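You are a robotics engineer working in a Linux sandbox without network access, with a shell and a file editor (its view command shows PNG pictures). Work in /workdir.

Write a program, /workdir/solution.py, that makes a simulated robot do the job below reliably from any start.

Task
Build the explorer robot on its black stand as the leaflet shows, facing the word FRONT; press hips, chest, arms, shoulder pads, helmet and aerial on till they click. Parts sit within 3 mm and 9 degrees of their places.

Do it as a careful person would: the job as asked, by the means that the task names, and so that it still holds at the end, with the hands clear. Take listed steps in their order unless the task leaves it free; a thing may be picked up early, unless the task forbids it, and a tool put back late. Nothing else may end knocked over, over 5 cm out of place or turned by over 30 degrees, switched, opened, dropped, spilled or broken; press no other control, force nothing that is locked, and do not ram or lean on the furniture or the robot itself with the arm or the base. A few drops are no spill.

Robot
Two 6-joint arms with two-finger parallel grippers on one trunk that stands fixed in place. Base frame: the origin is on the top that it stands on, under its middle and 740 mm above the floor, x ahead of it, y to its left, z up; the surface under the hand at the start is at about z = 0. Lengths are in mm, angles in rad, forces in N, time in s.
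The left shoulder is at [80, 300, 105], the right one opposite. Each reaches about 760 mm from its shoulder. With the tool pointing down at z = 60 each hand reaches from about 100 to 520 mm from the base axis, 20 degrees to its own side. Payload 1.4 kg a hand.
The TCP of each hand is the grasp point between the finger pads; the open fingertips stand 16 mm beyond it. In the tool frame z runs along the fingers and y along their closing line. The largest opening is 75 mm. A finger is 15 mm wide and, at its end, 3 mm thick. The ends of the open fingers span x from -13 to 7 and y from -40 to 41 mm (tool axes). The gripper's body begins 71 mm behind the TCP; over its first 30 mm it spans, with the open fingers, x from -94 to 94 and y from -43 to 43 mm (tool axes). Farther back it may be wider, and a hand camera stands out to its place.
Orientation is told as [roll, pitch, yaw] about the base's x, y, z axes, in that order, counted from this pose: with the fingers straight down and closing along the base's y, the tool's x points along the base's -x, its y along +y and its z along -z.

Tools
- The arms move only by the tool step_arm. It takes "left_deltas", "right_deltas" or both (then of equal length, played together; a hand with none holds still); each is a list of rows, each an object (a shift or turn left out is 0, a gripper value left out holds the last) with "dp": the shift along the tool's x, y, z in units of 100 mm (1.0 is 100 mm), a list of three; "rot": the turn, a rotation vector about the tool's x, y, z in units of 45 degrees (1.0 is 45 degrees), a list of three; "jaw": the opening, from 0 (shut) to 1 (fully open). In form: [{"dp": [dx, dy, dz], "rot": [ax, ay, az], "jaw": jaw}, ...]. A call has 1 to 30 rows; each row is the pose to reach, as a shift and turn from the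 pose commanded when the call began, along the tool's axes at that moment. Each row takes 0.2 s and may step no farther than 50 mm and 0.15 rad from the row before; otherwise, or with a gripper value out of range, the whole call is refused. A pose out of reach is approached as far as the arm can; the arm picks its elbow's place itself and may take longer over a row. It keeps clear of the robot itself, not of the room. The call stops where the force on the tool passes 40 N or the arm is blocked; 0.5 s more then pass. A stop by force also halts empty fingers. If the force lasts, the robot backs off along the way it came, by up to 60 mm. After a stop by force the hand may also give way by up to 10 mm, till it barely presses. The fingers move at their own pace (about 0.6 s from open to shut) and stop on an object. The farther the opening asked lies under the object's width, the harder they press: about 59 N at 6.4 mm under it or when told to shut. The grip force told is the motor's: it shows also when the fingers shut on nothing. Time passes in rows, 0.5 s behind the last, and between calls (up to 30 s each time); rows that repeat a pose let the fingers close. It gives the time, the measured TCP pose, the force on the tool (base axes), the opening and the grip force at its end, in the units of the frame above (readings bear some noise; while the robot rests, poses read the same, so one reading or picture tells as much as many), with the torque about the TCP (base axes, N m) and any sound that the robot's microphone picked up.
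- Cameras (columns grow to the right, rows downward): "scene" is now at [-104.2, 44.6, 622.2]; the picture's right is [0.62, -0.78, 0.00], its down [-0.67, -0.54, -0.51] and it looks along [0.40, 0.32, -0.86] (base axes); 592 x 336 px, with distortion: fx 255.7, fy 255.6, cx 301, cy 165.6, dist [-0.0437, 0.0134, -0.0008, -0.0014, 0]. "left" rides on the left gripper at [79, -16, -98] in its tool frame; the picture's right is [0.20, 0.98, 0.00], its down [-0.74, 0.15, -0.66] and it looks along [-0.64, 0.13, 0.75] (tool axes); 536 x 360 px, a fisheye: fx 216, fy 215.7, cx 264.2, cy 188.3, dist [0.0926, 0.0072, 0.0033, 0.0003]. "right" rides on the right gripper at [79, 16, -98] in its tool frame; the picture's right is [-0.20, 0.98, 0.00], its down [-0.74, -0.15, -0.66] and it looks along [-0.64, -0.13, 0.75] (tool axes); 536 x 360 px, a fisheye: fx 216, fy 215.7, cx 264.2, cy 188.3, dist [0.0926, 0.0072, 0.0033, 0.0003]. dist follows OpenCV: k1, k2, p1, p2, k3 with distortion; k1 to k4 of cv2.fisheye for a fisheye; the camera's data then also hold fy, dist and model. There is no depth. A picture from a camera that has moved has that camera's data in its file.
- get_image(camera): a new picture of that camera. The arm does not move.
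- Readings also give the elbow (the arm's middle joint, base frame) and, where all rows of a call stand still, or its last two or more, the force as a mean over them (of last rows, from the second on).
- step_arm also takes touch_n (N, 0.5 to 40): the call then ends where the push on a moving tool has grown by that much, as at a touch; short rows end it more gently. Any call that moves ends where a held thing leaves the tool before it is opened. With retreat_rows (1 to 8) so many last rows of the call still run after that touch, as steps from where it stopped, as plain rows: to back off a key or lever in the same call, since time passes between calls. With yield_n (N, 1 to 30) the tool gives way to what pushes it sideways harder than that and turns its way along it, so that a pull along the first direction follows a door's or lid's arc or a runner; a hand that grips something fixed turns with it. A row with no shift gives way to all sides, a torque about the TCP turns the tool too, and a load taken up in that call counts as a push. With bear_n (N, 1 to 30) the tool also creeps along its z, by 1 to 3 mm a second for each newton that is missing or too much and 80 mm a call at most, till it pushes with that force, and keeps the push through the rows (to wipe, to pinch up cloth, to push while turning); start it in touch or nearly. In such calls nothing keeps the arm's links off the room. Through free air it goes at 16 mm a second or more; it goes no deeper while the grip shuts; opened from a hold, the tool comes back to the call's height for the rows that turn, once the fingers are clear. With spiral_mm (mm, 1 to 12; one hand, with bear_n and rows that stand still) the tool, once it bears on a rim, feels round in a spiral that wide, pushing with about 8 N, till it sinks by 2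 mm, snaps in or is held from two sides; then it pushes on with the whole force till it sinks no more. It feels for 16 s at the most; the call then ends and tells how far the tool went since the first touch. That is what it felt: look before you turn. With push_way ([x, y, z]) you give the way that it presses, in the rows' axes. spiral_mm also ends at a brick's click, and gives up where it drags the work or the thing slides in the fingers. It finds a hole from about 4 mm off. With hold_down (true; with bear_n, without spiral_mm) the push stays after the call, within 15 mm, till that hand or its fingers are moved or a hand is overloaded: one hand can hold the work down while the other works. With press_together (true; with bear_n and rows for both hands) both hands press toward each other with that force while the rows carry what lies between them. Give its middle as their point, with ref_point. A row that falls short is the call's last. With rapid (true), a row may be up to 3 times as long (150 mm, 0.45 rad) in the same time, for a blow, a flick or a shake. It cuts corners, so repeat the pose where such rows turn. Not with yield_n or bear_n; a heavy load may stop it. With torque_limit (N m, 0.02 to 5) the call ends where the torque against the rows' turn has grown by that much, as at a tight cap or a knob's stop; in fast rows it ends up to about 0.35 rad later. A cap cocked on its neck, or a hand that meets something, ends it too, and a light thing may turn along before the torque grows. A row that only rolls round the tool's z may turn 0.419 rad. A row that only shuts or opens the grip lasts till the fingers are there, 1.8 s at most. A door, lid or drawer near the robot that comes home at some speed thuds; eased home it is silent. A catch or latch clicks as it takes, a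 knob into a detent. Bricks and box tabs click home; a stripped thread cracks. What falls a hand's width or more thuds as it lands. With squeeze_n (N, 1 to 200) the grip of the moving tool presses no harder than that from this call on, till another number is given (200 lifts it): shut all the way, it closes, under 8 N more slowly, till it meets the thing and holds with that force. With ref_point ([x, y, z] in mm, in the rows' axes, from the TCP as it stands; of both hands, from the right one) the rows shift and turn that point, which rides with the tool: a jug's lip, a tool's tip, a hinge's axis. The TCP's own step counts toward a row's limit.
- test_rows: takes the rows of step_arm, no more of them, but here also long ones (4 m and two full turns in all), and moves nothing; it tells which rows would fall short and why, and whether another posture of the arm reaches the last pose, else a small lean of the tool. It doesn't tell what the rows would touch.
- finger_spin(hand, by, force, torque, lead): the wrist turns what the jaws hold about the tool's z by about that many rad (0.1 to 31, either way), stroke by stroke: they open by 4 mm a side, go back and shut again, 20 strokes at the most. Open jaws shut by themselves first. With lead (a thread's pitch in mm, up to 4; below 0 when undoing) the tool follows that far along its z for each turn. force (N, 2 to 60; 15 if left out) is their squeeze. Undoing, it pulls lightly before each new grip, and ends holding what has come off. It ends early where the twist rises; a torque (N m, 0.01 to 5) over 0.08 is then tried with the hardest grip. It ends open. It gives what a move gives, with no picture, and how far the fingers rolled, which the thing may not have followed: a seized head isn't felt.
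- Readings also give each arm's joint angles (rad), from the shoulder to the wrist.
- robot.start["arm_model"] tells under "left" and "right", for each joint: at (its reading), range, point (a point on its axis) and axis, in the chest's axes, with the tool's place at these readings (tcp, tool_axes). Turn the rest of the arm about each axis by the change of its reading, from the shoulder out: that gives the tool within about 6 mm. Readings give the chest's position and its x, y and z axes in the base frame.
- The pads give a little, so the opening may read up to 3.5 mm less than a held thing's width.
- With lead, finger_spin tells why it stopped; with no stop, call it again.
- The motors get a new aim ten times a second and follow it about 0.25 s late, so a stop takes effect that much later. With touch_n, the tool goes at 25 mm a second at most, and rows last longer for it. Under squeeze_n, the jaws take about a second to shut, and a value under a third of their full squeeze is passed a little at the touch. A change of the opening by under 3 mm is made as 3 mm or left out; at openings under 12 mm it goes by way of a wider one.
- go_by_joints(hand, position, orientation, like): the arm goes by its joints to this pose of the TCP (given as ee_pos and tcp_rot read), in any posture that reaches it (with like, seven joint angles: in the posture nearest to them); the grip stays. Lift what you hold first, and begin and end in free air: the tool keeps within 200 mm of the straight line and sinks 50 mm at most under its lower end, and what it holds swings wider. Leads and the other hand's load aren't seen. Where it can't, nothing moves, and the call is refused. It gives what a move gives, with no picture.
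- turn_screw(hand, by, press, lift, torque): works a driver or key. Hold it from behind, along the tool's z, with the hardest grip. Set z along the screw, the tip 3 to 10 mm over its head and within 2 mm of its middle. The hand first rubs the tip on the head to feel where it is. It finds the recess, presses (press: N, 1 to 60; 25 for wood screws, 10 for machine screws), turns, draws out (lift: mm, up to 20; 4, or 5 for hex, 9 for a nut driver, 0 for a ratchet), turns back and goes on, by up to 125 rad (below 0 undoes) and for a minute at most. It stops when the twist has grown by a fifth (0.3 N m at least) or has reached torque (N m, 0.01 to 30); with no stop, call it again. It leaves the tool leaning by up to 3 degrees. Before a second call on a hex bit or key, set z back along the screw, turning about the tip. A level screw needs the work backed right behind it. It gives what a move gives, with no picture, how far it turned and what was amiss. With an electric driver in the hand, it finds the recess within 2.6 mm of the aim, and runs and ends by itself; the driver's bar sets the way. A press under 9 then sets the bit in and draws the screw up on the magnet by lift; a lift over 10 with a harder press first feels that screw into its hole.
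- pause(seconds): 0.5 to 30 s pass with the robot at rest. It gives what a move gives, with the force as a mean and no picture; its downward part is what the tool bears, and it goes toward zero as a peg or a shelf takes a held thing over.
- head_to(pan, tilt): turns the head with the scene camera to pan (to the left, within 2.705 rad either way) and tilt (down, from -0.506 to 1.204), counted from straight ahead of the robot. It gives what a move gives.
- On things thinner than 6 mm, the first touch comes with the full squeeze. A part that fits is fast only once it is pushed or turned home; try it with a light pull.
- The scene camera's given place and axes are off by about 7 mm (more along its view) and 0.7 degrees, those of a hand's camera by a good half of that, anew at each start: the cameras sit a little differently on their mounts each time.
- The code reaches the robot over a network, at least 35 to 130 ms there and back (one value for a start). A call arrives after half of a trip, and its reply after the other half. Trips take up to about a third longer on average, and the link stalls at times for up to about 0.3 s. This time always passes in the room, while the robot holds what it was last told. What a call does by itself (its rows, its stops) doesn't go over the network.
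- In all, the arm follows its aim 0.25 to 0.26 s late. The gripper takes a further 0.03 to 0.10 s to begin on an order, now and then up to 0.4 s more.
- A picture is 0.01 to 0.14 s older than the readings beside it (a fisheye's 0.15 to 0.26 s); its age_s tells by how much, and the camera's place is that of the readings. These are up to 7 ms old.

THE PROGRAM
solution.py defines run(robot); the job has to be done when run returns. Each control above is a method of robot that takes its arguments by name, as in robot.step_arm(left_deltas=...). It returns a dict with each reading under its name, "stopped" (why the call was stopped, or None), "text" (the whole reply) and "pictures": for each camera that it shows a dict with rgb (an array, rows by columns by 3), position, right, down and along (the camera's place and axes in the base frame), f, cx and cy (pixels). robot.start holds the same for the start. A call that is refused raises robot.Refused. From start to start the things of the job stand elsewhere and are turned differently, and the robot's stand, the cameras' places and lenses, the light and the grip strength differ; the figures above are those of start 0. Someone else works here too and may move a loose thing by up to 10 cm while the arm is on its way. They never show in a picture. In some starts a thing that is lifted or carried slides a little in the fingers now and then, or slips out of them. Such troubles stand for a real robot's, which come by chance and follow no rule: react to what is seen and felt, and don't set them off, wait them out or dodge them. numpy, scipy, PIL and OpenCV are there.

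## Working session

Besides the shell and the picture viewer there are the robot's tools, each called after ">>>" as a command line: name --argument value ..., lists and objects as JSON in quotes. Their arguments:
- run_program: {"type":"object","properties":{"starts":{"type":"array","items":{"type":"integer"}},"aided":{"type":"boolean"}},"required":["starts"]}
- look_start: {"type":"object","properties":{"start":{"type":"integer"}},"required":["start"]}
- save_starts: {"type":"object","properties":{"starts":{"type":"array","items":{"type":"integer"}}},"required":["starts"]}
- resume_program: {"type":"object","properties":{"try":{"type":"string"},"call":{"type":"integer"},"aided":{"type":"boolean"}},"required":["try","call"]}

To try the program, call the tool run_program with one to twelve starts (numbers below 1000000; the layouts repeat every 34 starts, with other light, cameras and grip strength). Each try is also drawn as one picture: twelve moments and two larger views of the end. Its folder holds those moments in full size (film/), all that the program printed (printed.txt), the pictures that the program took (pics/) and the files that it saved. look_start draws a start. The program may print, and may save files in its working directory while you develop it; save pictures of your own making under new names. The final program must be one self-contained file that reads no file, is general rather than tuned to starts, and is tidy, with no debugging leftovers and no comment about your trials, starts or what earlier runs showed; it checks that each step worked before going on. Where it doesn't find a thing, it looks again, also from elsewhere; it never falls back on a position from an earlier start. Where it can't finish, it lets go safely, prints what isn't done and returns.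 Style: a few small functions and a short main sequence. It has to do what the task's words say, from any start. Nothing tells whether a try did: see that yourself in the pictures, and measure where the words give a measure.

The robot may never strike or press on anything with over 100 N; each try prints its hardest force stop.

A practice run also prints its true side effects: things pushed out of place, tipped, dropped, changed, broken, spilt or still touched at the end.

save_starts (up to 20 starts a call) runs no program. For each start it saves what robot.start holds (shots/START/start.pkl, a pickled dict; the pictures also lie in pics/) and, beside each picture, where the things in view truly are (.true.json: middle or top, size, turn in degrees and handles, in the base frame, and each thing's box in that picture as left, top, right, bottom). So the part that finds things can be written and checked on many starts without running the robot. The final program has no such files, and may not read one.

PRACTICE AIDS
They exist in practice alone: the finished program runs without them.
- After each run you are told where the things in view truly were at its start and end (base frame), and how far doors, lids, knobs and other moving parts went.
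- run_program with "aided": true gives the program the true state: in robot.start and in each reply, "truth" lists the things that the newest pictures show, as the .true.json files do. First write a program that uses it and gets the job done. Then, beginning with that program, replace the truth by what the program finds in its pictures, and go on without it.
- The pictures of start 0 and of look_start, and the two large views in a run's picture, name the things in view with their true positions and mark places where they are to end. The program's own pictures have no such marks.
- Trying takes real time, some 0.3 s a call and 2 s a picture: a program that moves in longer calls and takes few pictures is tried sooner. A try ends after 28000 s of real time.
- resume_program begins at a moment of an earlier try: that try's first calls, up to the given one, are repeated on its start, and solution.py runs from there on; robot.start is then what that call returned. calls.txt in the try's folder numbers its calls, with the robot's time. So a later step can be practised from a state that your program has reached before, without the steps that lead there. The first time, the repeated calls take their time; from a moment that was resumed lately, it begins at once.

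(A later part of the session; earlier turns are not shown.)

```bash
cd /workdir; cat plan.py; cat bench.py; cat parts.py
```

```text
from arm import *


def distance(a, A, b, B, far):
    """The gap between two shapes, told up to far."""
    if np.linalg.norm(apply(A, a.middle) - apply(B, b.middle)) > a.radius + b.radius + far:
        return far
    for one, T, two, U in ((a, A, b, B), (b, B, a, A)):
        dots = apply(inv(U) @ T, one.dots)
        dots = dots[((dots > two.low - far) & (dots < two.high + far)).all(1)]
        if len(dots):
            far = min(far, two.gap(np.eye(4), dots).min())
    return far

def clearance(arm, q, width, obstacles, held=None, far=8.0, floor=0.0):
    """How near the arm at these joint angles, and what it holds (shape, pose in the tool), come to the table and the obstacles."""
    T = arm.tool(q)
    balls, radii = links(q)
    balls = apply(arm.cal.trunk(), balls)
    bodies = [(gripper(round(width)), T), (WRIST, T)] + ([(held[0], T @ held[1])] if held else [])
    gap = min(far, *[apply(U, shape.points)[:, 2].min() + floor for shape, U in bodies])
    for other, V in obstacles:
        if other is not BODY and (np.linalg.norm(balls - apply(V, other.middle), axis=1) - radii).min() < other.radius + far:
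            gap = min(gap, (other.gap(V, balls) - radii).min())
        for shape, U in bodies:
            gap = min(gap, distance(shape, U, other, V, max(gap, 0)))
        if gap < 0:
            break
    return gap

def route(arm, goal, width, obstacles, held=None):
    """Corners of a free way in joint space from where the arm is to goal, or None."""
    ends = [(arm.tool(q), clearance(arm, q, width, obstacles, held, 20)) for q in (arm.q, goal)]

    def free(a, b):
        n = int(np.abs(b - a) @ SWEEP / 25) + 1
        for k in np.random.default_rng(0).permutation(n) + .5:
            q = a + (b - a) * k / n
            need = min([room] + [gap - 3 + caution * np.linalg.norm(difference(arm.tool(q), T) * [1, 1, 1, 100, 100, 100]) for T, gap in ends])
            if clearance(arm, q, width, obstacles, held, need + .1) < need:
                return False
        return True

    rng = np.random.default_rng(1)
    about = lambda q, spread: np.clip(q + rng.normal(0, spread, 6), LIMITS[:, 0] + .06, LIMITS[:, 1] - .06)
    for (room, caution), attempt in itertools.product(((20, .15), (11, .05)), range(100)):
        height = (0, 90, 130, 180, 240, 300, 360)[attempt] if attempt < 7 else rng.uniform(100, 380)
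        way = [arm.q, raised(arm.q, height), raised(goal, height), goal]
        if attempt >= 7 and attempt % 3 == 0:
            way[1:3] = way[1:2] * rng.integers(2) + [about((way[1] + way[2]) / 2, .25)] + way[2:3] * rng.integers(2)
        elif attempt >= 7 and attempt % 3 == 1:
            way[2:3] = raised(beside := about(goal, .08), height), beside
        elif attempt >= 7:
            way[1:2] = (beside := about(arm.q, .08)), raised(beside, height)
        if all(free(a, b) for a, b in zip(way, way[1:])):
            for k in range(len(way) - 2, 0, -1):
                if free(way[k - 1], way[k + 1]):
                    del way[k]
            return way[1:]

class Grasp:
    """The tool's pose in a part's frame."""

    def __init__(self, kind, G, width, drawback):
        self.kind, self.G, self.width, self.drawback = kind, G, width, drawback

    @cached_property
    def fits(self):
        """Whether the hand keeps clear of the rest of the part."""
        near = lambda shape: distance(shape, self.G, self.kind.shape, np.eye(4), 5)
        return near(gripper(round(self.width + 1))) > -.2 and near(gripper(round(self.width + 10))) > 2.5 and near(WRIST) > 4

@lru_cache(None)
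def grasps(kind):
    found = []
    for point, axis, width, drawback in kind.grips:
        for y in (axis, -axis)[:1 if kind.round else 2]:
            for lean in np.radians(range(0, 360, 4)):
                z = turn(y * lean) @ (X if y[2] else -Z)
                for depth, cost in ((3, 0), (8, 1), (11.5, 5)):
                    G = pose(np.array([np.cross(y, z), y, z]).T, point - z * depth)
                    rise = max(0, 2.5 - apply(G, gripper(20).points[:16])[:, 2].min())
                    rise *= rise < 12 and z[2] < -.2
                    found.append(Grasp(kind, lifted(G, rise), width, drawback + cost + rise / 5))
    return found

def comfort(arm, poses):
    """How awkward each of these tool poses is for the arm and its camera."""
    q, up = ik(inv(arm.cal.trunk()) @ poses) - arm.cal.x[:6], poses[:, 2]
    lowest = (up[:, :3] @ np.vstack([gripper(20).points[:16], WRIST.points[:8]]).T).min(1) + up[:, 3]
    lean, room = np.degrees(np.arctan2(-up[:, 0], -up[:, 2])), margin(q)
    cost = ((lean - 30) / 20) ** 2 + 6 * np.abs(up[:, 1]) + 3 * np.maximum(0, 1 - room / .3) + 3 * np.maximum(0, 2 - q[:, 2] / .4)
    cost += np.maximum(0, 55 - up @ LENS[:, 3]) / 10 + (q[:, 5] / 1.6) ** 2 + 2 * np.maximum(0, 2.5 - lowest)
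    possible = (room > .06) & (q[:, 2] > .41) & (lowest > 0) & (up[:, 2] < -.2) & (np.abs(up[:, 1]) < .5) & (up[:, 0] < .8)
    return np.where(possible, cost + arm.dislike(poses), np.inf)

def way_out(arm, T, width, obstacles, need, length=40):
    """A pose to which the open hand can draw back straight from T, or None."""
    back = -T[:3, 2]
    for way in (back, unit(back + [0, 0, 1]), np.array([0, 0, 1.]), unit(back * [1, 1, .2])):
        end = pose(p=way * length) @ T
        path = [arm.joints(U) for U in between(T, end, 14)]
        if all(margin(q) > .04 and q[2] > .33 and clearance(arm, q, width, obstacles, far=need + .1, floor=2) > need for q in path):
            return end

def way_clear(arm, obstacles):
    """Joint angles a short way off, in the direction in which the hand gets clear of things best."""
    J = jac(arm.q) * np.array([1, 1, 1, 60, 60, 60])[:, None]
    ways = unit(np.random.default_rng(0).normal(size=(120, 6)) * [1, 1, 1, .3, .3, .3]) * 35
    ends = np.clip(arm.q + ways @ J @ np.linalg.inv(J.T @ J + 100 * np.eye(6)), LIMITS[:, 0] + .04, LIMITS[:, 1] - .04)
    return max(ends, key=lambda end: sum(clearance(arm, q, arm.width, obstacles, far=15) for q in np.linspace(arm.q, end, 5)[1:]))
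from plan import *

def note(*words):
    print(*[np.round(w, 2) if isinstance(w, (float, np.ndarray)) else w for w in words])

def about_base(azimuth, radius, z, pitch, twist=0, roll=0):
    return pose(tool(azimuth, pitch, roll) @ rz(np.radians(twist)), rz(np.radians(azimuth)) @ [radius, 0, 0] + [60, 300, z])

# Tool poses about the arm's base from which its camera sees the whole work area.
SURVEY = np.array([(8, 290, 185, 14, 0, 0), (-12, 250, 185, 12, 10, 0), (-38, 240, 185, 12, -10, 8), (-62, 300, 170, 10, 15, -8),
                   (-72, 190, 140, 0, 0, 0), (-45, 140, 130, 0, -20, 0), (-5, 150, 135, 0, -30, 10), (28, 250, 180, 12, -25, 0),
                   (34, 400, 180, 20, -30, -10), (22, 480, 195, 34, 0, 0), (6, 440, 200, 30, 15, 8), (-20, 360, 205, 22, 45, 0)])

class Seat:
    """A part's place on the thing that takes it."""

    def __init__(self, kind, support, offset, entry, click, facing):
        self.kind, self.support, self.offset, self.entry, self.click, self.facing = kind, support, offset, entry, click, facing

    def at(self, height=0.0):
        """The part's pose so high above its place; within the play of its peg it faces as the stand does."""
        T = self.support.pose @ pose(p=self.offset)
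        return lifted(T @ pose(rz(np.clip(difference(self.facing.pose, T)[5], -.07, .07))), height)

    def height_of(self, thing):
        """How high above this place a thing is that has started on its peg or in its hole; else None."""
        x, y, z = apply(inv(self.at()) @ thing.pose, self.kind.mouth) - self.kind.mouth
        return z if thing.kind is self.kind and thing.upright and np.hypot(x, y) < 5 and -15 < z < self.entry - 3 else None

class Bench:
    """What stands where, and the arm's ways between it."""

    def __init__(self, robot):
        self.arm, self.dice = Arm(robot), np.random.default_rng(0)
        self.things, self.built, self.held, self.in_hand, self.stale = [], [], None, None, False

    def all(self, kind):
        return [t for t in self.things if t.kind is kind]

    def loose(self):
        return [t for t in self.things if t.kind.grips and t not in self.built and t is not self.held]

    def on_table(self, thing):
        return apply(thing.pose, thing.shape.points)[:, 2].min() < 2.5

    def seat(self):
        """The place of the next part."""
        kind, support, *fit = STEPS[len(self.built)]
        stand = self.all(STAND)[0]
        return Seat(kind, stand if support is None else self.built[support], *fit, stand)

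    def obstacles(self, *but):
        return [(t.shape, t.pose) for t in self.things if t not in but and t is not self.held] + [(BODY, self.arm.cal.trunk())]

    def near(self, thing, pics):
        return in_the_way(self.obstacles(thing), thing.shape, thing.pose, pics)

    def travel(self, T, opening=None):
        arm = self.arm
        arm.fix = np.eye(4)
        goal = arm.joints(T)
        load = self.held and (self.held.shape, self.in_hand)
        way = route(arm, goal, max(arm.width, opening or 0), self.obstacles(), load) if margin(goal) > 0 else None
        if way is None:
            raise Trouble("no free way")
        path = []
        for a, b in zip([arm.q] + way, way):
            n = int(np.abs(b - a) @ SWEEP / 45) + 1
            path += [a + (b - a) * k / n for k in range(1, n + 1)]
        arm.follow(path, opening)
        if arm.strays():
            note("  STRAYS", arm.q - arm.aim)
            arm.take_over()
            arm.follow([goal])

    def look(self):
        """A picture; where it shows bare table in a thing's place, the bench is marked for a new survey."""
        pic = self.arm.look()
        for thing in self.loose():
            uv, _, _, area = pixels_over(pic, thing.shape, thing.pose, 200)
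            if len(uv) * area > 200 and np.median(likeness(sample(pic.tints, uv)[:, None], np.array([MAT, WOOD]), 1).max(1)) > .6:
                note("  gone?", thing.kind.name, len(uv) * area)
                self.stale = True
        return pic

    def first_survey(self):
        arm, pics = self.arm, []
        arm.follow([raised(arm.q, height) for height in (140, 160, 180)], rest=0)
        for k, place in enumerate(SURVEY):
            with suppress(Trouble):
                arm.follow([ik(about_base(*place))], (50, 25, 8, 35, 75)[k % 5])
                pics.append(arm.snap())
        self.take_stock(arm.calibrate(pics), False)

    def survey(self, pics):
        """Looks over the work area again, from other places than before, adding to these pictures."""
        arm = self.arm
        nearer = lambda place: np.linalg.norm(about_base(*place)[:3, 3] - arm.tool()[:3, 3])
        for place in np.roll(SURVEY, -np.argmin([nearer(place) for place in SURVEY]), 0):
            for _ in range(12):
                T = arm.cal.trunk() @ about_base(*place + self.dice.uniform(-1, 1, 6) * [10, 50, 25, 8, 25, 10])
                q = arm.joints(T)
                if margin(q) > .05 and clearance(arm, q, OPEN, self.obstacles(), far=31) > 30:
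                    with suppress(Trouble):
                        self.travel(T, self.dice.choice([5, 40, OPEN]))
                        pics.append(arm.look())
                    break
        self.take_stock(pics, True)

    def take_stock(self, pics, fallen, doubted=()):
        """Keeps the things that the pictures still show in their places (all but the doubted, if some are), and looks for the others."""
        self.stale, was, stood = False, self.things, [t.pose for t in self.all(STAND)]
        self.things = list(self.built)
        scene = Scene(pics, self.obstacles())
        for thing in was:
            if thing not in self.built and thing not in doubted and (doubted or thing.kind is LEAFLET or scene.confirms(thing, was)):
                self.things.append(scene.add(thing))
        self.things += [] if self.all(STAND) else scene.find([STAND], 80, 6) or [t for t in was if t.kind is STAND]
        if not self.all(STAND):
            return
        stand, seat = self.all(STAND)[0], self.seat()
        if stood:
            self.carry_along(stand, stood[0])
        self.things += [] if self.all(LEAFLET) else scene.find_leaflet(stand)
        if fallen and not doubted and seat.kind in self.missing():
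            self.things += scene.find_among(seat.kind, [seat.at(height) for height in np.arange(0, seat.entry, 3)])
        self.things += scene.find([kind for kind in self.missing() if kind not in (LEAFLET, FLAG, LANTERN)], fallen=fallen)
        for rack, kind in itertools.product(self.all(RACK), [kind for kind in (FLAG, LANTERN) if kind in self.missing()]):
            self.things += scene.find_among(kind, [rack.pose @ pose(rz(yaw), (0, y, RACK_FLOOR)) for y in (-32, 32)
                                                   for yaw in np.radians(np.arange(0, 360 / kind.turns, 15))])
        if fallen:
            self.things += scene.find([kind for kind in self.missing() if kind.grips], 16, 12, True)
        for thing in self.loose():
            if thing.upright and thing not in was:
                period = 2 * np.pi / thing.kind.turns
                thing.pose = thing.pose @ pose(rz(period * np.rint(difference(stand.pose, thing.pose)[5] / period)))
        note("found", len(self.things), "missing", [kind.name for kind in self.missing()], [(t.kind.name, *t.pose[:2, 3].round().tolist(), t.pose[2, :3].round(1).tolist()) for t in self.things if fallen and t not in was])

    def carry_along(self, stand, stood):
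        """If the stand has been moved from where it stood, what is built on it has gone with it."""
        stand.pose = stand.pose @ pose(rz(np.pi * (stand.pose[:3, 0] @ stood[:3, 0] < 0)))
        if np.linalg.norm(difference(stand.pose, stood) * [1, 1, 1, 50, 50, 50]) > 5:
            for thing in self.built:
                thing.pose = stand.pose @ inv(stood) @ thing.pose

    def missing(self):
        kinds = [STAND, LEAFLET, RACK] + [step[0] for step in STEPS]
        for thing in self.things:
            kinds.remove(thing.kind)
        return kinds
from fit import *

RACK_FLOOR = 4.0
SLANT = [unit(X + Y), unit(X - Y)]

class Kind:
    """A sort of part: its shape, and where it can be gripped as (point, closing axis, width, drawback)."""

    def __init__(self, name, solids, grips=(), turns=1, mouth=0, lean=0):
        self.name, self.shape, self.grips, self.turns = name, Shape(*solids), grips, turns
        self.mouth, self.round = np.array([0, 0, mouth]), turns > 4
        self.lean = moved(np.eye(4), np.r_[0, 0, 0, 0, lean, 0], self.mouth)
        self.spins = [pose(rz(2 * np.pi * k / turns)) for k in range(turns)]
        self.paints = np.setdiff1d(self.shape.paint, [HOLE])

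    @cached_property
    def inside(self):
        """Points that fill the part."""
        points = np.random.default_rng(0).uniform(self.shape.low, self.shape.high, (20000, 3))
        return points[self.shape.gap(np.eye(4), points) < 0]

    @cached_property
    def centre(self):
        return self.inside.mean(0) * ([0, 0, 1] if self.round else 1)

    def tilted(self, T, axis):
        """The part, resting at T, tilted about an axis by most of what would tip it over."""
        poses = [moved(T, np.r_[0 * Z, axis * a], apply(T, self.centre)) for a in np.radians(range(0, 72, 3))]
        rises = [-apply(U, self.shape.points)[:, 2].min() for U in poses]
        k = int(.75 * np.argmax(np.diff(rises, append=-9) < 0))
        return lifted(poses[k], rises[k])

    @cached_property
    def rests(self):
        """The poses in which it can lie on the table, each with how far it may tip from there."""
        shape, centre, found = self.shape, self.centre, []
        for normal in ConvexHull(shape.points).equations[:, :3]:
            R = Rot.align_vectors([-Z], [normal])[0].as_matrix()
            points = (shape.points - centre) @ R.T
            height = -points[:, 2].min()
            foot = ConvexHull(points[points[:, 2] < .4 - height, :2], qhull_options="QJ")
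            lean = -foot.equations[:, 2].max() / height
            if lean > .02:
                found.append((-lean, len(found), pose(R, (0, 0, height) - R @ centre * Z)))
        rests = []
        for lean, _, T in sorted(found):
            if all(T[2, :3] @ S[:3, :3] @ U[2, :3] < .965 for U, _ in rests for S in self.spins):
                rests.append((T, -lean))
        return rests

class Thing:
    def __init__(self, kind, T):
        self.kind, self.shape, self.pose = kind, kind.shape, T

    @property
    def middle(self):
        return apply(self.pose, self.shape.middle)

    @property
    def upright(self):
        return self.pose[2, 2] > .97

    @property
    def freedom(self):
        """How firmly a fit is held to the thing's pose: one that lies, or stands in a hole, may lean."""
        return STANDING if self.upright and self.pose[2, 3] < 2 else LEANING

def socket(z, width):
    return "hole", block(z, z + .05, width, width)

def bore(z, width, **at):
    return "hole", rod(z, z + .05, width, **at)

def arm_kind(name, s):
    x = s * 18.2
    return Kind(name, [("white", block(63, 75, 17, 16.6, x=s * .5)), ("white", block(18, 75, 18, 18, 1.4, x=x)),
                       ("white", block(0, 18, 20, 45, 3.3, x=x, y=-11.5)), ("grey", block(0, 22, 20, 20, 2.6, x=x, y=-44)),
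                       socket(75, 7.9), bore(22, 8.6, x=x, y=-44)],
                [((s * 6, 0, 68), Y, 18, 0), ((x, 0, 62), Y, 18, 1), ((s * 9.6, 0, 69), X, 35, 1), ((x, 0, 40), Y, 18, 4)], mouth=63, lean=-s * .06)

BOOT = Kind("boot", [("purple", block(0, 8.8, 28, 44, 3, y=-4) + ring(16, 24, 26, 2.5, y=1)),
                     ("grey", block(0, 4.8, 22, 9.3, 2, y=-29.4) + ring(8.8, 22, 3.2, 1.5, y=-27.8)), socket(16, 10.3)],
            [((0, 0, 7), X, 28, 0), ((0, -8, 6), Y, 52, 8)])
KNEE = [(s * w / 2, y, z) for z, w, out in ((24, 9, -15), (33, 17.5, -20.6), (43.6, 12.4, -15.7)) for y in (out, -11.5) for s in (-1, 1)]
SHIN = Kind("shin", [("white", ring(0, 28, 29, 4) + ring(15.5, 28, 31, 4, y=1) + ring(44, 22.3, 23.4, 3.2)), ("purple", KNEE), socket(44, 10.3)],
            [((0, 0, 14), X, 28, 0), ((0, 1, 12), Y, 31, 6)])
THIGH = Kind("thigh", [("grey", ring(0, 22, 22, 4) + ring(18, 26, 26, 4) + ring(36, 22, 22, 4)), socket(36, 10.3)],
             [((0, 0, 18), X, 26, 0), ((0, 0, 18), Y, 26, 0)], 4)
HIPS = Kind("hips", [("white", block(0, 12, 68, 28, 4) + ring(20, 58.5, 26.4, 4)), ("white", peg(20, 50, 11.6, 2.5)),
                     ("orange", block(2, 16.5, 15.6, 6, y=-14.6))],
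            [((0, -1.8, 10), Y, 31.6, 0), ((0, 0, 33), X, 11.6, 1), ((0, 0, 33), Y, 11.6, 1)])
WAIST = Kind("waist", [("black", ring(0, 30, 22, 4) + ring(8, 34, 26, 4) + ring(16, 30, 22, 4)), socket(16, 12.3)],
             [((0, 0, 8), X, 34, 0), ((0, 0, 8), Y, 26, 0)], 2)
CHEST = Kind("chest", [("purple", ring(0, 45.5, 30, 4) + ring(26, 60, 36, 5, y=-1) + ring(46, 56, 30, 5)), ("grey", peg(46, 58, 9.6, 2.4)),
                       ("white", block(20, 35.5, 23.5, 6, y=-18.1)), ("grey", block(6, 12, 24, 28, y=30)), ("grey", peg(12, 24.5, 7.2, 2.5, y=32.3))]
             + [("grey", solid) for s in (-1, 1) for solid in (block(14, 30, 19, 20, x=s * 36.8), peg(30, 53.7, 7.1, 2.4, x=s * 39))],
             [((0, -2, 30), Y, 38, 0), ((0, 0, 55), X, 9.6, 3), ((0, 0, 55), Y, 9.6, 3), ((38, 0, 24), Y, 20, 6), ((-38, 0, 24), Y, 20, 6),
              ((0, 34, 9), X, 24, 6), ((0, 0, 5), X, 51, 8)])
RIGHT_ARM, LEFT_ARM = arm_kind("right arm", -1), arm_kind("left arm", 1)
PAD = Kind("shoulder pad", [("orange", block(0, 10, 20, 28, 3) + ring(16, 14.3, 18.5, 3))], [((0, 0, 7), X, 20, 0), ((0, 0, 7), Y, 28, 0)], 2)
BACKPACK = Kind("backpack", [("grey", block(0, 22, 59, 24, 4)), bore(22, 16.8, x=18), bore(22, 16.8, x=-18)],
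                [((0, 0, 14), X, 59, 0), ((0, 0, 14), Y, 24, 0), ((0, 6, 16), X, 59, 1), ((0, -6, 16), X, 59, 1)], 2)
TANK = Kind("tank", [("blue", disc(0, 13.5) + rod(1.3, 36.2, 16) + disc(42.2, 9.2)), ("grey", rod(42.2, 46, 5))], [((0, 0, 32), X, 16, 0), ((0, 0, 23), Z, 46, 6)], 24)
HELMET = Kind("helmet", [("white", ring(0, 24.3, 24.3, 4.3) + block(8, 23, 32, 30, 4.7) + ring(30, 22.4, 22.4, 4.4)), ("white", peg(30, 38.4, 6.1, 2)),
                         ("visor", block(11.2, 20, 22, 5, y=-14.6))],
              [((0, 0, 15), X, 32, 0), ((0, -1, 15), Y, 32, 0)] + [((0, 0, 15), axis, 37.2, 4) for axis in SLANT])
RODS = [[(s * x, y, z) for x, z in ((8.2, 7.6), (5.6, 10), (23.9, 24.8), (21.3, 27.4)) for y in (-2.1, 2.1)] for s in (-1, 1)]
AERIAL = Kind("aerial", [("orange", block(0, 13.6, 16, 16, 2))] + [("orange", solid) for solid in RODS],
              [((0, 0, 8), Y, 16, 0), ((0, 0, 14.5), Y, 16, 1), ((0, 0, 24.8), X, 47.8, 12)], 2)
FLAG = Kind("flag", [("grey", rod(0, 88, 8)), ("green", [(x, y, z) for y in (-.5, .5) for x, z in ((4, 63), (4, 86), (32, 74.5))])],
            [((0, 0, 48), rz(a) @ X, 8, 0) for a in np.radians(range(0, 180, 15))])
LANTERN = Kind("lantern", [("black", rod(0, 26.7, 7.8)), ("yellow", rod(26.7, 44, 14)), ("yellow", disc(44, 14) + rod(52.4, 57, 22))],
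               [((0, 0, 36), X, 14, 1), ((0, 0, 55), X, 22, 0)], 24)
STAND = Kind("stand", [("black", ring(0, 132, 96, 17, y=-4) + ring(16, 124.4, 88.4, 15, y=-4))] + [("grey", peg(16, 124.2, 9.5, 3, x=x)) for x in (-21, 21)])
LEAFLET = Kind("leaflet", [("white", [(x, y, z) for x in (-210, 210) for y, z in ((-96, 0), (96, 0), (50, 265), (45, 265))])])
RACK = Kind("rack", [("black", block(0, 20, 28, 96, 3)), bore(20, 9.4, y=32), bore(20, 9.4, y=-32)], turns=2)

# The leaflet's steps: the part's kind, the step that carries it (None: the stand), its seat on that,
# how far above the seat it begins to engage, and whether it clicks.
STEPS = [(BOOT, None, (-21, 0, 16), 108, False), (BOOT, None, (21, 0, 16), 108, False),
         (SHIN, None, (-21, 0, 32), 92, False), (SHIN, None, (21, 0, 32), 92, False),
         (THIGH, None, (-21, 0, 76), 48, False), (THIGH, None, (21, 0, 76), 48, False),
         (HIPS, None, (0, 0, 112.5), 11.7, True), (WAIST, 6, (0, 0, 19.6), 30.4, False), (CHEST, 6, (0, 0, 36), 14, True),
         (RIGHT_ARM, 8, (-39, 0, -32), 22.7, True), (LEFT_ARM, 8, (39, 0, -32), 22.7, True),
         (PAD, 8, (-39, 0, 43), 10.7, True), (PAD, 8, (39, 0, 43), 10.7, True),
         (BACKPACK, 8, (0, 32.3, 12), 12.5, False), (TANK, 13, (-18, 0, 6), 16, False), (TANK, 13, (18, 0, 6), 16, False),
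         (HELMET, 8, (0, 0, 46), 12, True), (AERIAL, 16, (0, 0, 30), 8.4, True),
         (FLAG, 9, (-18.2, -44, 4), 18, False), (LANTERN, 10, (18.2, -44, 4), 18, False)]
```

```bash
cd /workdir; cat solution.py; cat devrun.py; cat devsol.py; cat st.py; cat t68.py; cat t70.py
```

```text
import sys; sys.path.insert(0,'/workdir')
from exp import *
import job as J
RF=rz(np.radians(-135))
def load(job):
    r=job.arm.reply; F=-np.array(r['left_wrist_force']); M=-np.array(r['left_ft_torque'])+np.cross((job.arm.tool()[:3,3]-job.built[6].pose[:3,3])/1e3,F)
    return 'F[%.0f %.0f %.0f] M[%.2f %.2f %.2f]'%(*F@RF,*M@RF)
def truth(job):
    r=job.arm.listen(job.arm.robot.get_image(camera='left'))
    return ' '.join('%s%d'%(t['name'].split()[-1][0],t['foot_top_z'][0]) for t in r['truth'] if any(k in t['name'] for k in ('hip','chest','stand','arm')))
def repair(job):
    arm=job.arm; chest=job.all(CHEST)[0]; job.stale=False
    job.grip(chest,lambda: job.choose(chest,chest.pose,lambda G,w:(0,0) if w==9.6 else None,50))
    chest.pose[2,3]=148.5; point=apply(job.in_hand,np.array([0,0,50.])); base=arm.slack()
    print('gripped',truth(job),end=' '); T0=arm.tool(); arm.slide(lifted(T0,6),2); print('lift',load(job)[:12],(arm.tool()-T0)[:3,3].round(1),truth(job),end=' ')
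    arm.slide(lifted(T0,1),2); print('down',load(job)[:12],truth(job),arm.snaps,arm.pops,end=' '); base=arm.slack()
    for f in (12,24,30,38,42):
        wrench(arm,base,point,-f*Z+.12*f*arm.outward(),0*Z)
        if not job.unclicked(): break
    print('push',f,load(job),arm.snaps,arm.pops,truth(job)); arm.send([base]*2); job.let_go(chest.pose,arm.width+12)
def poke(job,seat,R,x,k,top):
    arm=job.arm; T=pose(R); pts=apply(T,gripper(9).points[:8]); tip=np.array([6.3,0,14.7]) if R[2,0]<0 else np.array([-3.8,0,14.7])
    T=pose(R,apply(seat.at(1.5),np.array([x,0,75.]))-R@tip)
    job.travel(lifted(T,25),9.5); job.look(); arm.slide(lifted(T,2),5); arm.slide(lifted(T,-1.5),3)
    base=arm.slack(); s0,p0=arm.snaps,arm.pops; print('poke',x,k,'at',apply(inv(seat.at())@arm.tool(),tip).round(1),end=' '); said=False
    for f in range(10,50,3):
        wrench(arm,base,tip,-f*Z-k*f*FX+.12*f*arm.outward(),0*Z)
        if arm.snaps>s0 and not said: said=True; print('SNAP',f,load(job),end=' ')
        if arm.pops>p0 or arm.reply['left_wrist_force'][2]>top: break
    print('POP'*(arm.pops-p0),f,load(job),apply(inv(seat.at())@arm.tool(),tip).round(1),end=' ')
    wrench(arm,base,tip,-f*.3*Z-k*f*.3*FX,0*Z); arm.send([base]*2); arm.slide(lifted(T,25)); print(arm.snaps,arm.pops,truth(job))
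def run(robot):
    J.note=lambda *a:None
    job=resume(robot,40,10,413); arm=job.arm; arm.shunned=[]; job.snaps_before=arm.snaps
    try:
        seat=job.seat(); thing=job.all(LEFT_ARM)[0]; keep={}
        def press(s): keep['R']=arm.tool()[:3,:3]; print('grip',inv(job.in_hand)[:3,3].round(1),'R',(keep['R'].T@RF).round(2).tolist())
        job.press=press
        try: job.build()
        except Trouble as t: print(t)
        thing.pose=seat.at()
        for x,k in ((0,.4),(0,0),(0,0),(0,0),(0,0)):
            poke(job,seat,keep['R'],x,k,29)
            if job.unclicked(): repair(job)
            if job.unclicked(): repair(job)
            if job.unclicked(): break
    except Exception: traceback.print_exc(file=sys.stdout)
    finish(job); print(' '*3000)
import sys, os, json, pickle, time, traceback
sys.path.insert(0,'/workdir')
from job import *
np.set_printoptions(precision=2,suppress=True,linewidth=200)
KINDS={'purple boot':BOOT,'white shin':SHIN,'grey thigh':THIGH,'black waist':WAIST,'blue air tank':TANK,'grey backpack':BACKPACK,'flag':FLAG,'yellow lantern':LANTERN,
 'white hip block':HIPS,'purple chest':CHEST,'orange shoulder pad':PAD,'white helmet':HELMET,'orange aerial':AERIAL,'figure stand':STAND}
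LEAF=LEAFLET
def from_truth(n):
    out=[]
    for t in json.load(open(f'/workdir/runs/007_start{n}/truth.json')):
        k=KINDS.get(t['name'])
        if t['name']=='white arm': k=LEFT_ARM if t['centre'][0]<330 else RIGHT_ARM
        yaw=t['yaw']
        if k is None and t['name']!='leaflet': continue
        if t['name']=='leaflet': k=LEAF; yaw=t['yaw']
        R=rz(np.radians(yaw)); T=pose(R,np.array(t['centre'])-R@k.shape.middle); T[2,3]=t['foot_top_z'][0]
        out.append(Thing(k,T))
        if k is LANTERN: out.append(Thing(RACK,pose(R,[*(np.array(t['centre'])+R@[0,32,0])[:2],0])))
    return out
class Logger:
    def __init__(s,robot): s.r=robot; s.Refused=robot.Refused; s.start=robot.start; s.log=[]
    def __getattr__(s,name):
        f=getattr(s.r,name)
        def g(**kw):
            r=f(**kw); s.log.append((name,kw,{k:v for k,v in r.items() if k!='pictures'})); return r
        return g
ALL={k.name:k for k in list(globals().values()) if isinstance(k,Kind)}
class Pk(pickle.Pickler):
    def persistent_id(s,o):
        if isinstance(o,Kind): return ('k',o.name)
        if isinstance(o,Shape):
            for k in ALL.values():
                if k.shape is o: return ('s',k.name)
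        if isinstance(o,Logger): return ('r',0)
class Un(pickle.Unpickler):
    def persistent_load(s,i): return s.robot if i[0]=='r' else ALL[i[1]] if i[0]=='k' else ALL[i[1]].shape
SHOTS=[]; CUR={}; T0=time.time()
_look=Arm.look
def logged(self):
    job=CUR['job']; p=_look(self); c=copy.copy(p); c.rgb=p.rgb.astype(np.uint8); c.tints=None
    SHOTS.append((c,[(t.kind.name,t.pose.copy()) for t in job.things],job.held and job.held.kind.name,job.in_hand,len(job.arm.robot.log))); return p
Arm.look=logged
def save_state(job,step):
    Pk(open(f'state{step}.pkl','wb')).dump(job); print('%d %s (call %d) wall %d cpu %d'%(step,STEPS[step][0].name,len(job.arm.robot.log)+CUR.get('base',0),time.time()-T0,time.process_time()))
def resume(robot,run,step,base):
    start=os.getcwd().split('_')[-1]
    u=Un(open(f'/workdir/runs/{run:03d}_{start}/state{step}.pkl','rb')); u.robot=Logger(robot); job=CUR['job']=u.load(); CUR['base']=base; return job
def setup(robot):
    job=CUR['job']=Job(Logger(robot))
    job.first_survey()
    return job
def gauge(job,truth):
    t=next(t for t in truth if t['name']=='figure stand'); R=rz(np.radians(t['yaw'])); T=pose(R,np.array(t['centre'])-R@STAND.shape.middle); T[2,3]=0
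    return T@inv(job.all(STAND)[0].pose)
def drive(robot,first=0,last=20,res=None):
    go(resume(robot,*res) if res else setup(robot),first,last)
def go(job,first,last):
    try:
        for step in range(first,last):
            save_state(job,step)
            if not job.complete(step): break
        if last==20: job.leave()
    except Exception: traceback.print_exc(file=sys.stdout)
    finish(job); print(' '*1500)
def finish(job):
    pickle.dump((SHOTS,job.arm.robot.log),open('log.pkl','wb'))
import sys; sys.path.insert(0,'/workdir')
from devrun import *
def run(robot): drive(robot)
from show import *
def state(run,start,step):
    u=Un(open(f'/workdir/runs/{run:03d}_start{start}/state{step}.pkl','rb')); u.robot=None; job=CUR['job']=u.load(); job.arm.shunned=[]; return job
def listing(job):
    for t in job.things:
        if t not in job.built: print('  ',t.kind.name,t.pose[:3,3].round(0),'up',t.pose[2,:3].round(1),'yaw %d'%np.degrees(np.arctan2(t.pose[1,0],t.pose[0,0])),'az/r %d %d'%job.bearing(t.middle))
lean=lambda T:round(np.degrees(np.arctan2(-T[2,0],-T[2,2])))
def tellplan(p,T=None): print(p and ('cost %.1f w %d'%(p.cost,p.width),p.goal is not None and p.goal[:3,3].round(),p.first[:3,3].round()))
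def final(run,start,step,k=-1):
    job=state(run,start,step); shots,log=loadrun(run,start)
    job.things=list(job.built)
    for n,T in shots[k][1]:
        if not any(t.kind.name==n and np.linalg.norm(t.pose[:3,3]-T[:3,3])<8 for t in job.built): job.things.append(Thing(ALL[n],T))
    return job,shots,log
def live(job,shot):
    p=copy.copy(shot[0]); p.rgb=p.rgb.astype(np.float32); tint(p,job.arm.mat_colour); p.blockers=p.blockers[:1]; return p
from st import *
for start in (0,5,9,10,11,12):
    job=state(40,start,6)
    for kind in (HELMET,AERIAL):
        t=job.all(kind)[0]; t0=time.time(); P=job.pinches(t); t1=time.time(); p=job.imagined(6,t,True).pinch(t,25)
        az,r=job.bearing(t.middle); psi=(np.degrees(np.arctan2(t.pose[1,0],t.pose[0,0]))-az+90)%180-90
        if not p: print(start,kind.name,'r%d psi%d'%(r,psi),'none',len(P)); continue
        T=t.pose@p.first; print(start,kind.name,'r%d psi%d'%(r,psi),'best %.1f used %.1f w %.0f'%(P[0][0],p.cost,p.width),'tip',apply(p.first,FINGERTIP).round(),'y',p.first[:3,1].round(1),'lean %d'%np.degrees(np.arccos(-T[2,2])),'q3 %.2f'%job.arm.joints(T)[2],'%.1fs %.1fs'%(t1-t0,time.time()-t1))
from st import *
import collections
for start,kind in ((0,AERIAL),(9,HELMET),(10,AERIAL),(12,AERIAL)):
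    job=state(40,start,6); t=job.all(kind)[0]; job=job.imagined(6,t,True); arm=job.arm; arm.fix=np.eye(4)
    for cost,T,w in job.pinches(t)[:60:10]:
        g=gripper(round(w+20)); q=arm.joints(T)
        print(start,kind.name,'%.1f w%.0f'%(cost,w),'tipz %.0f'%apply(T,FINGERTIP)[2],'tilt %.1f'%T[2,1],'margin %.2f q3 %.2f'%(margin(q),q[2]),'floor f %.1f w %.1f'%(apply(T,g.points)[:,2].min(),apply(T,WRIST.points)[:,2].min()),'part %.1f'%distance(g,T,t.shape,t.pose,9),'others %.1f'%clearance(arm,q,w+20,job.obstacles(t),floor=20),way_out(arm,T,w+20,job.obstacles(),2) is not None)
```

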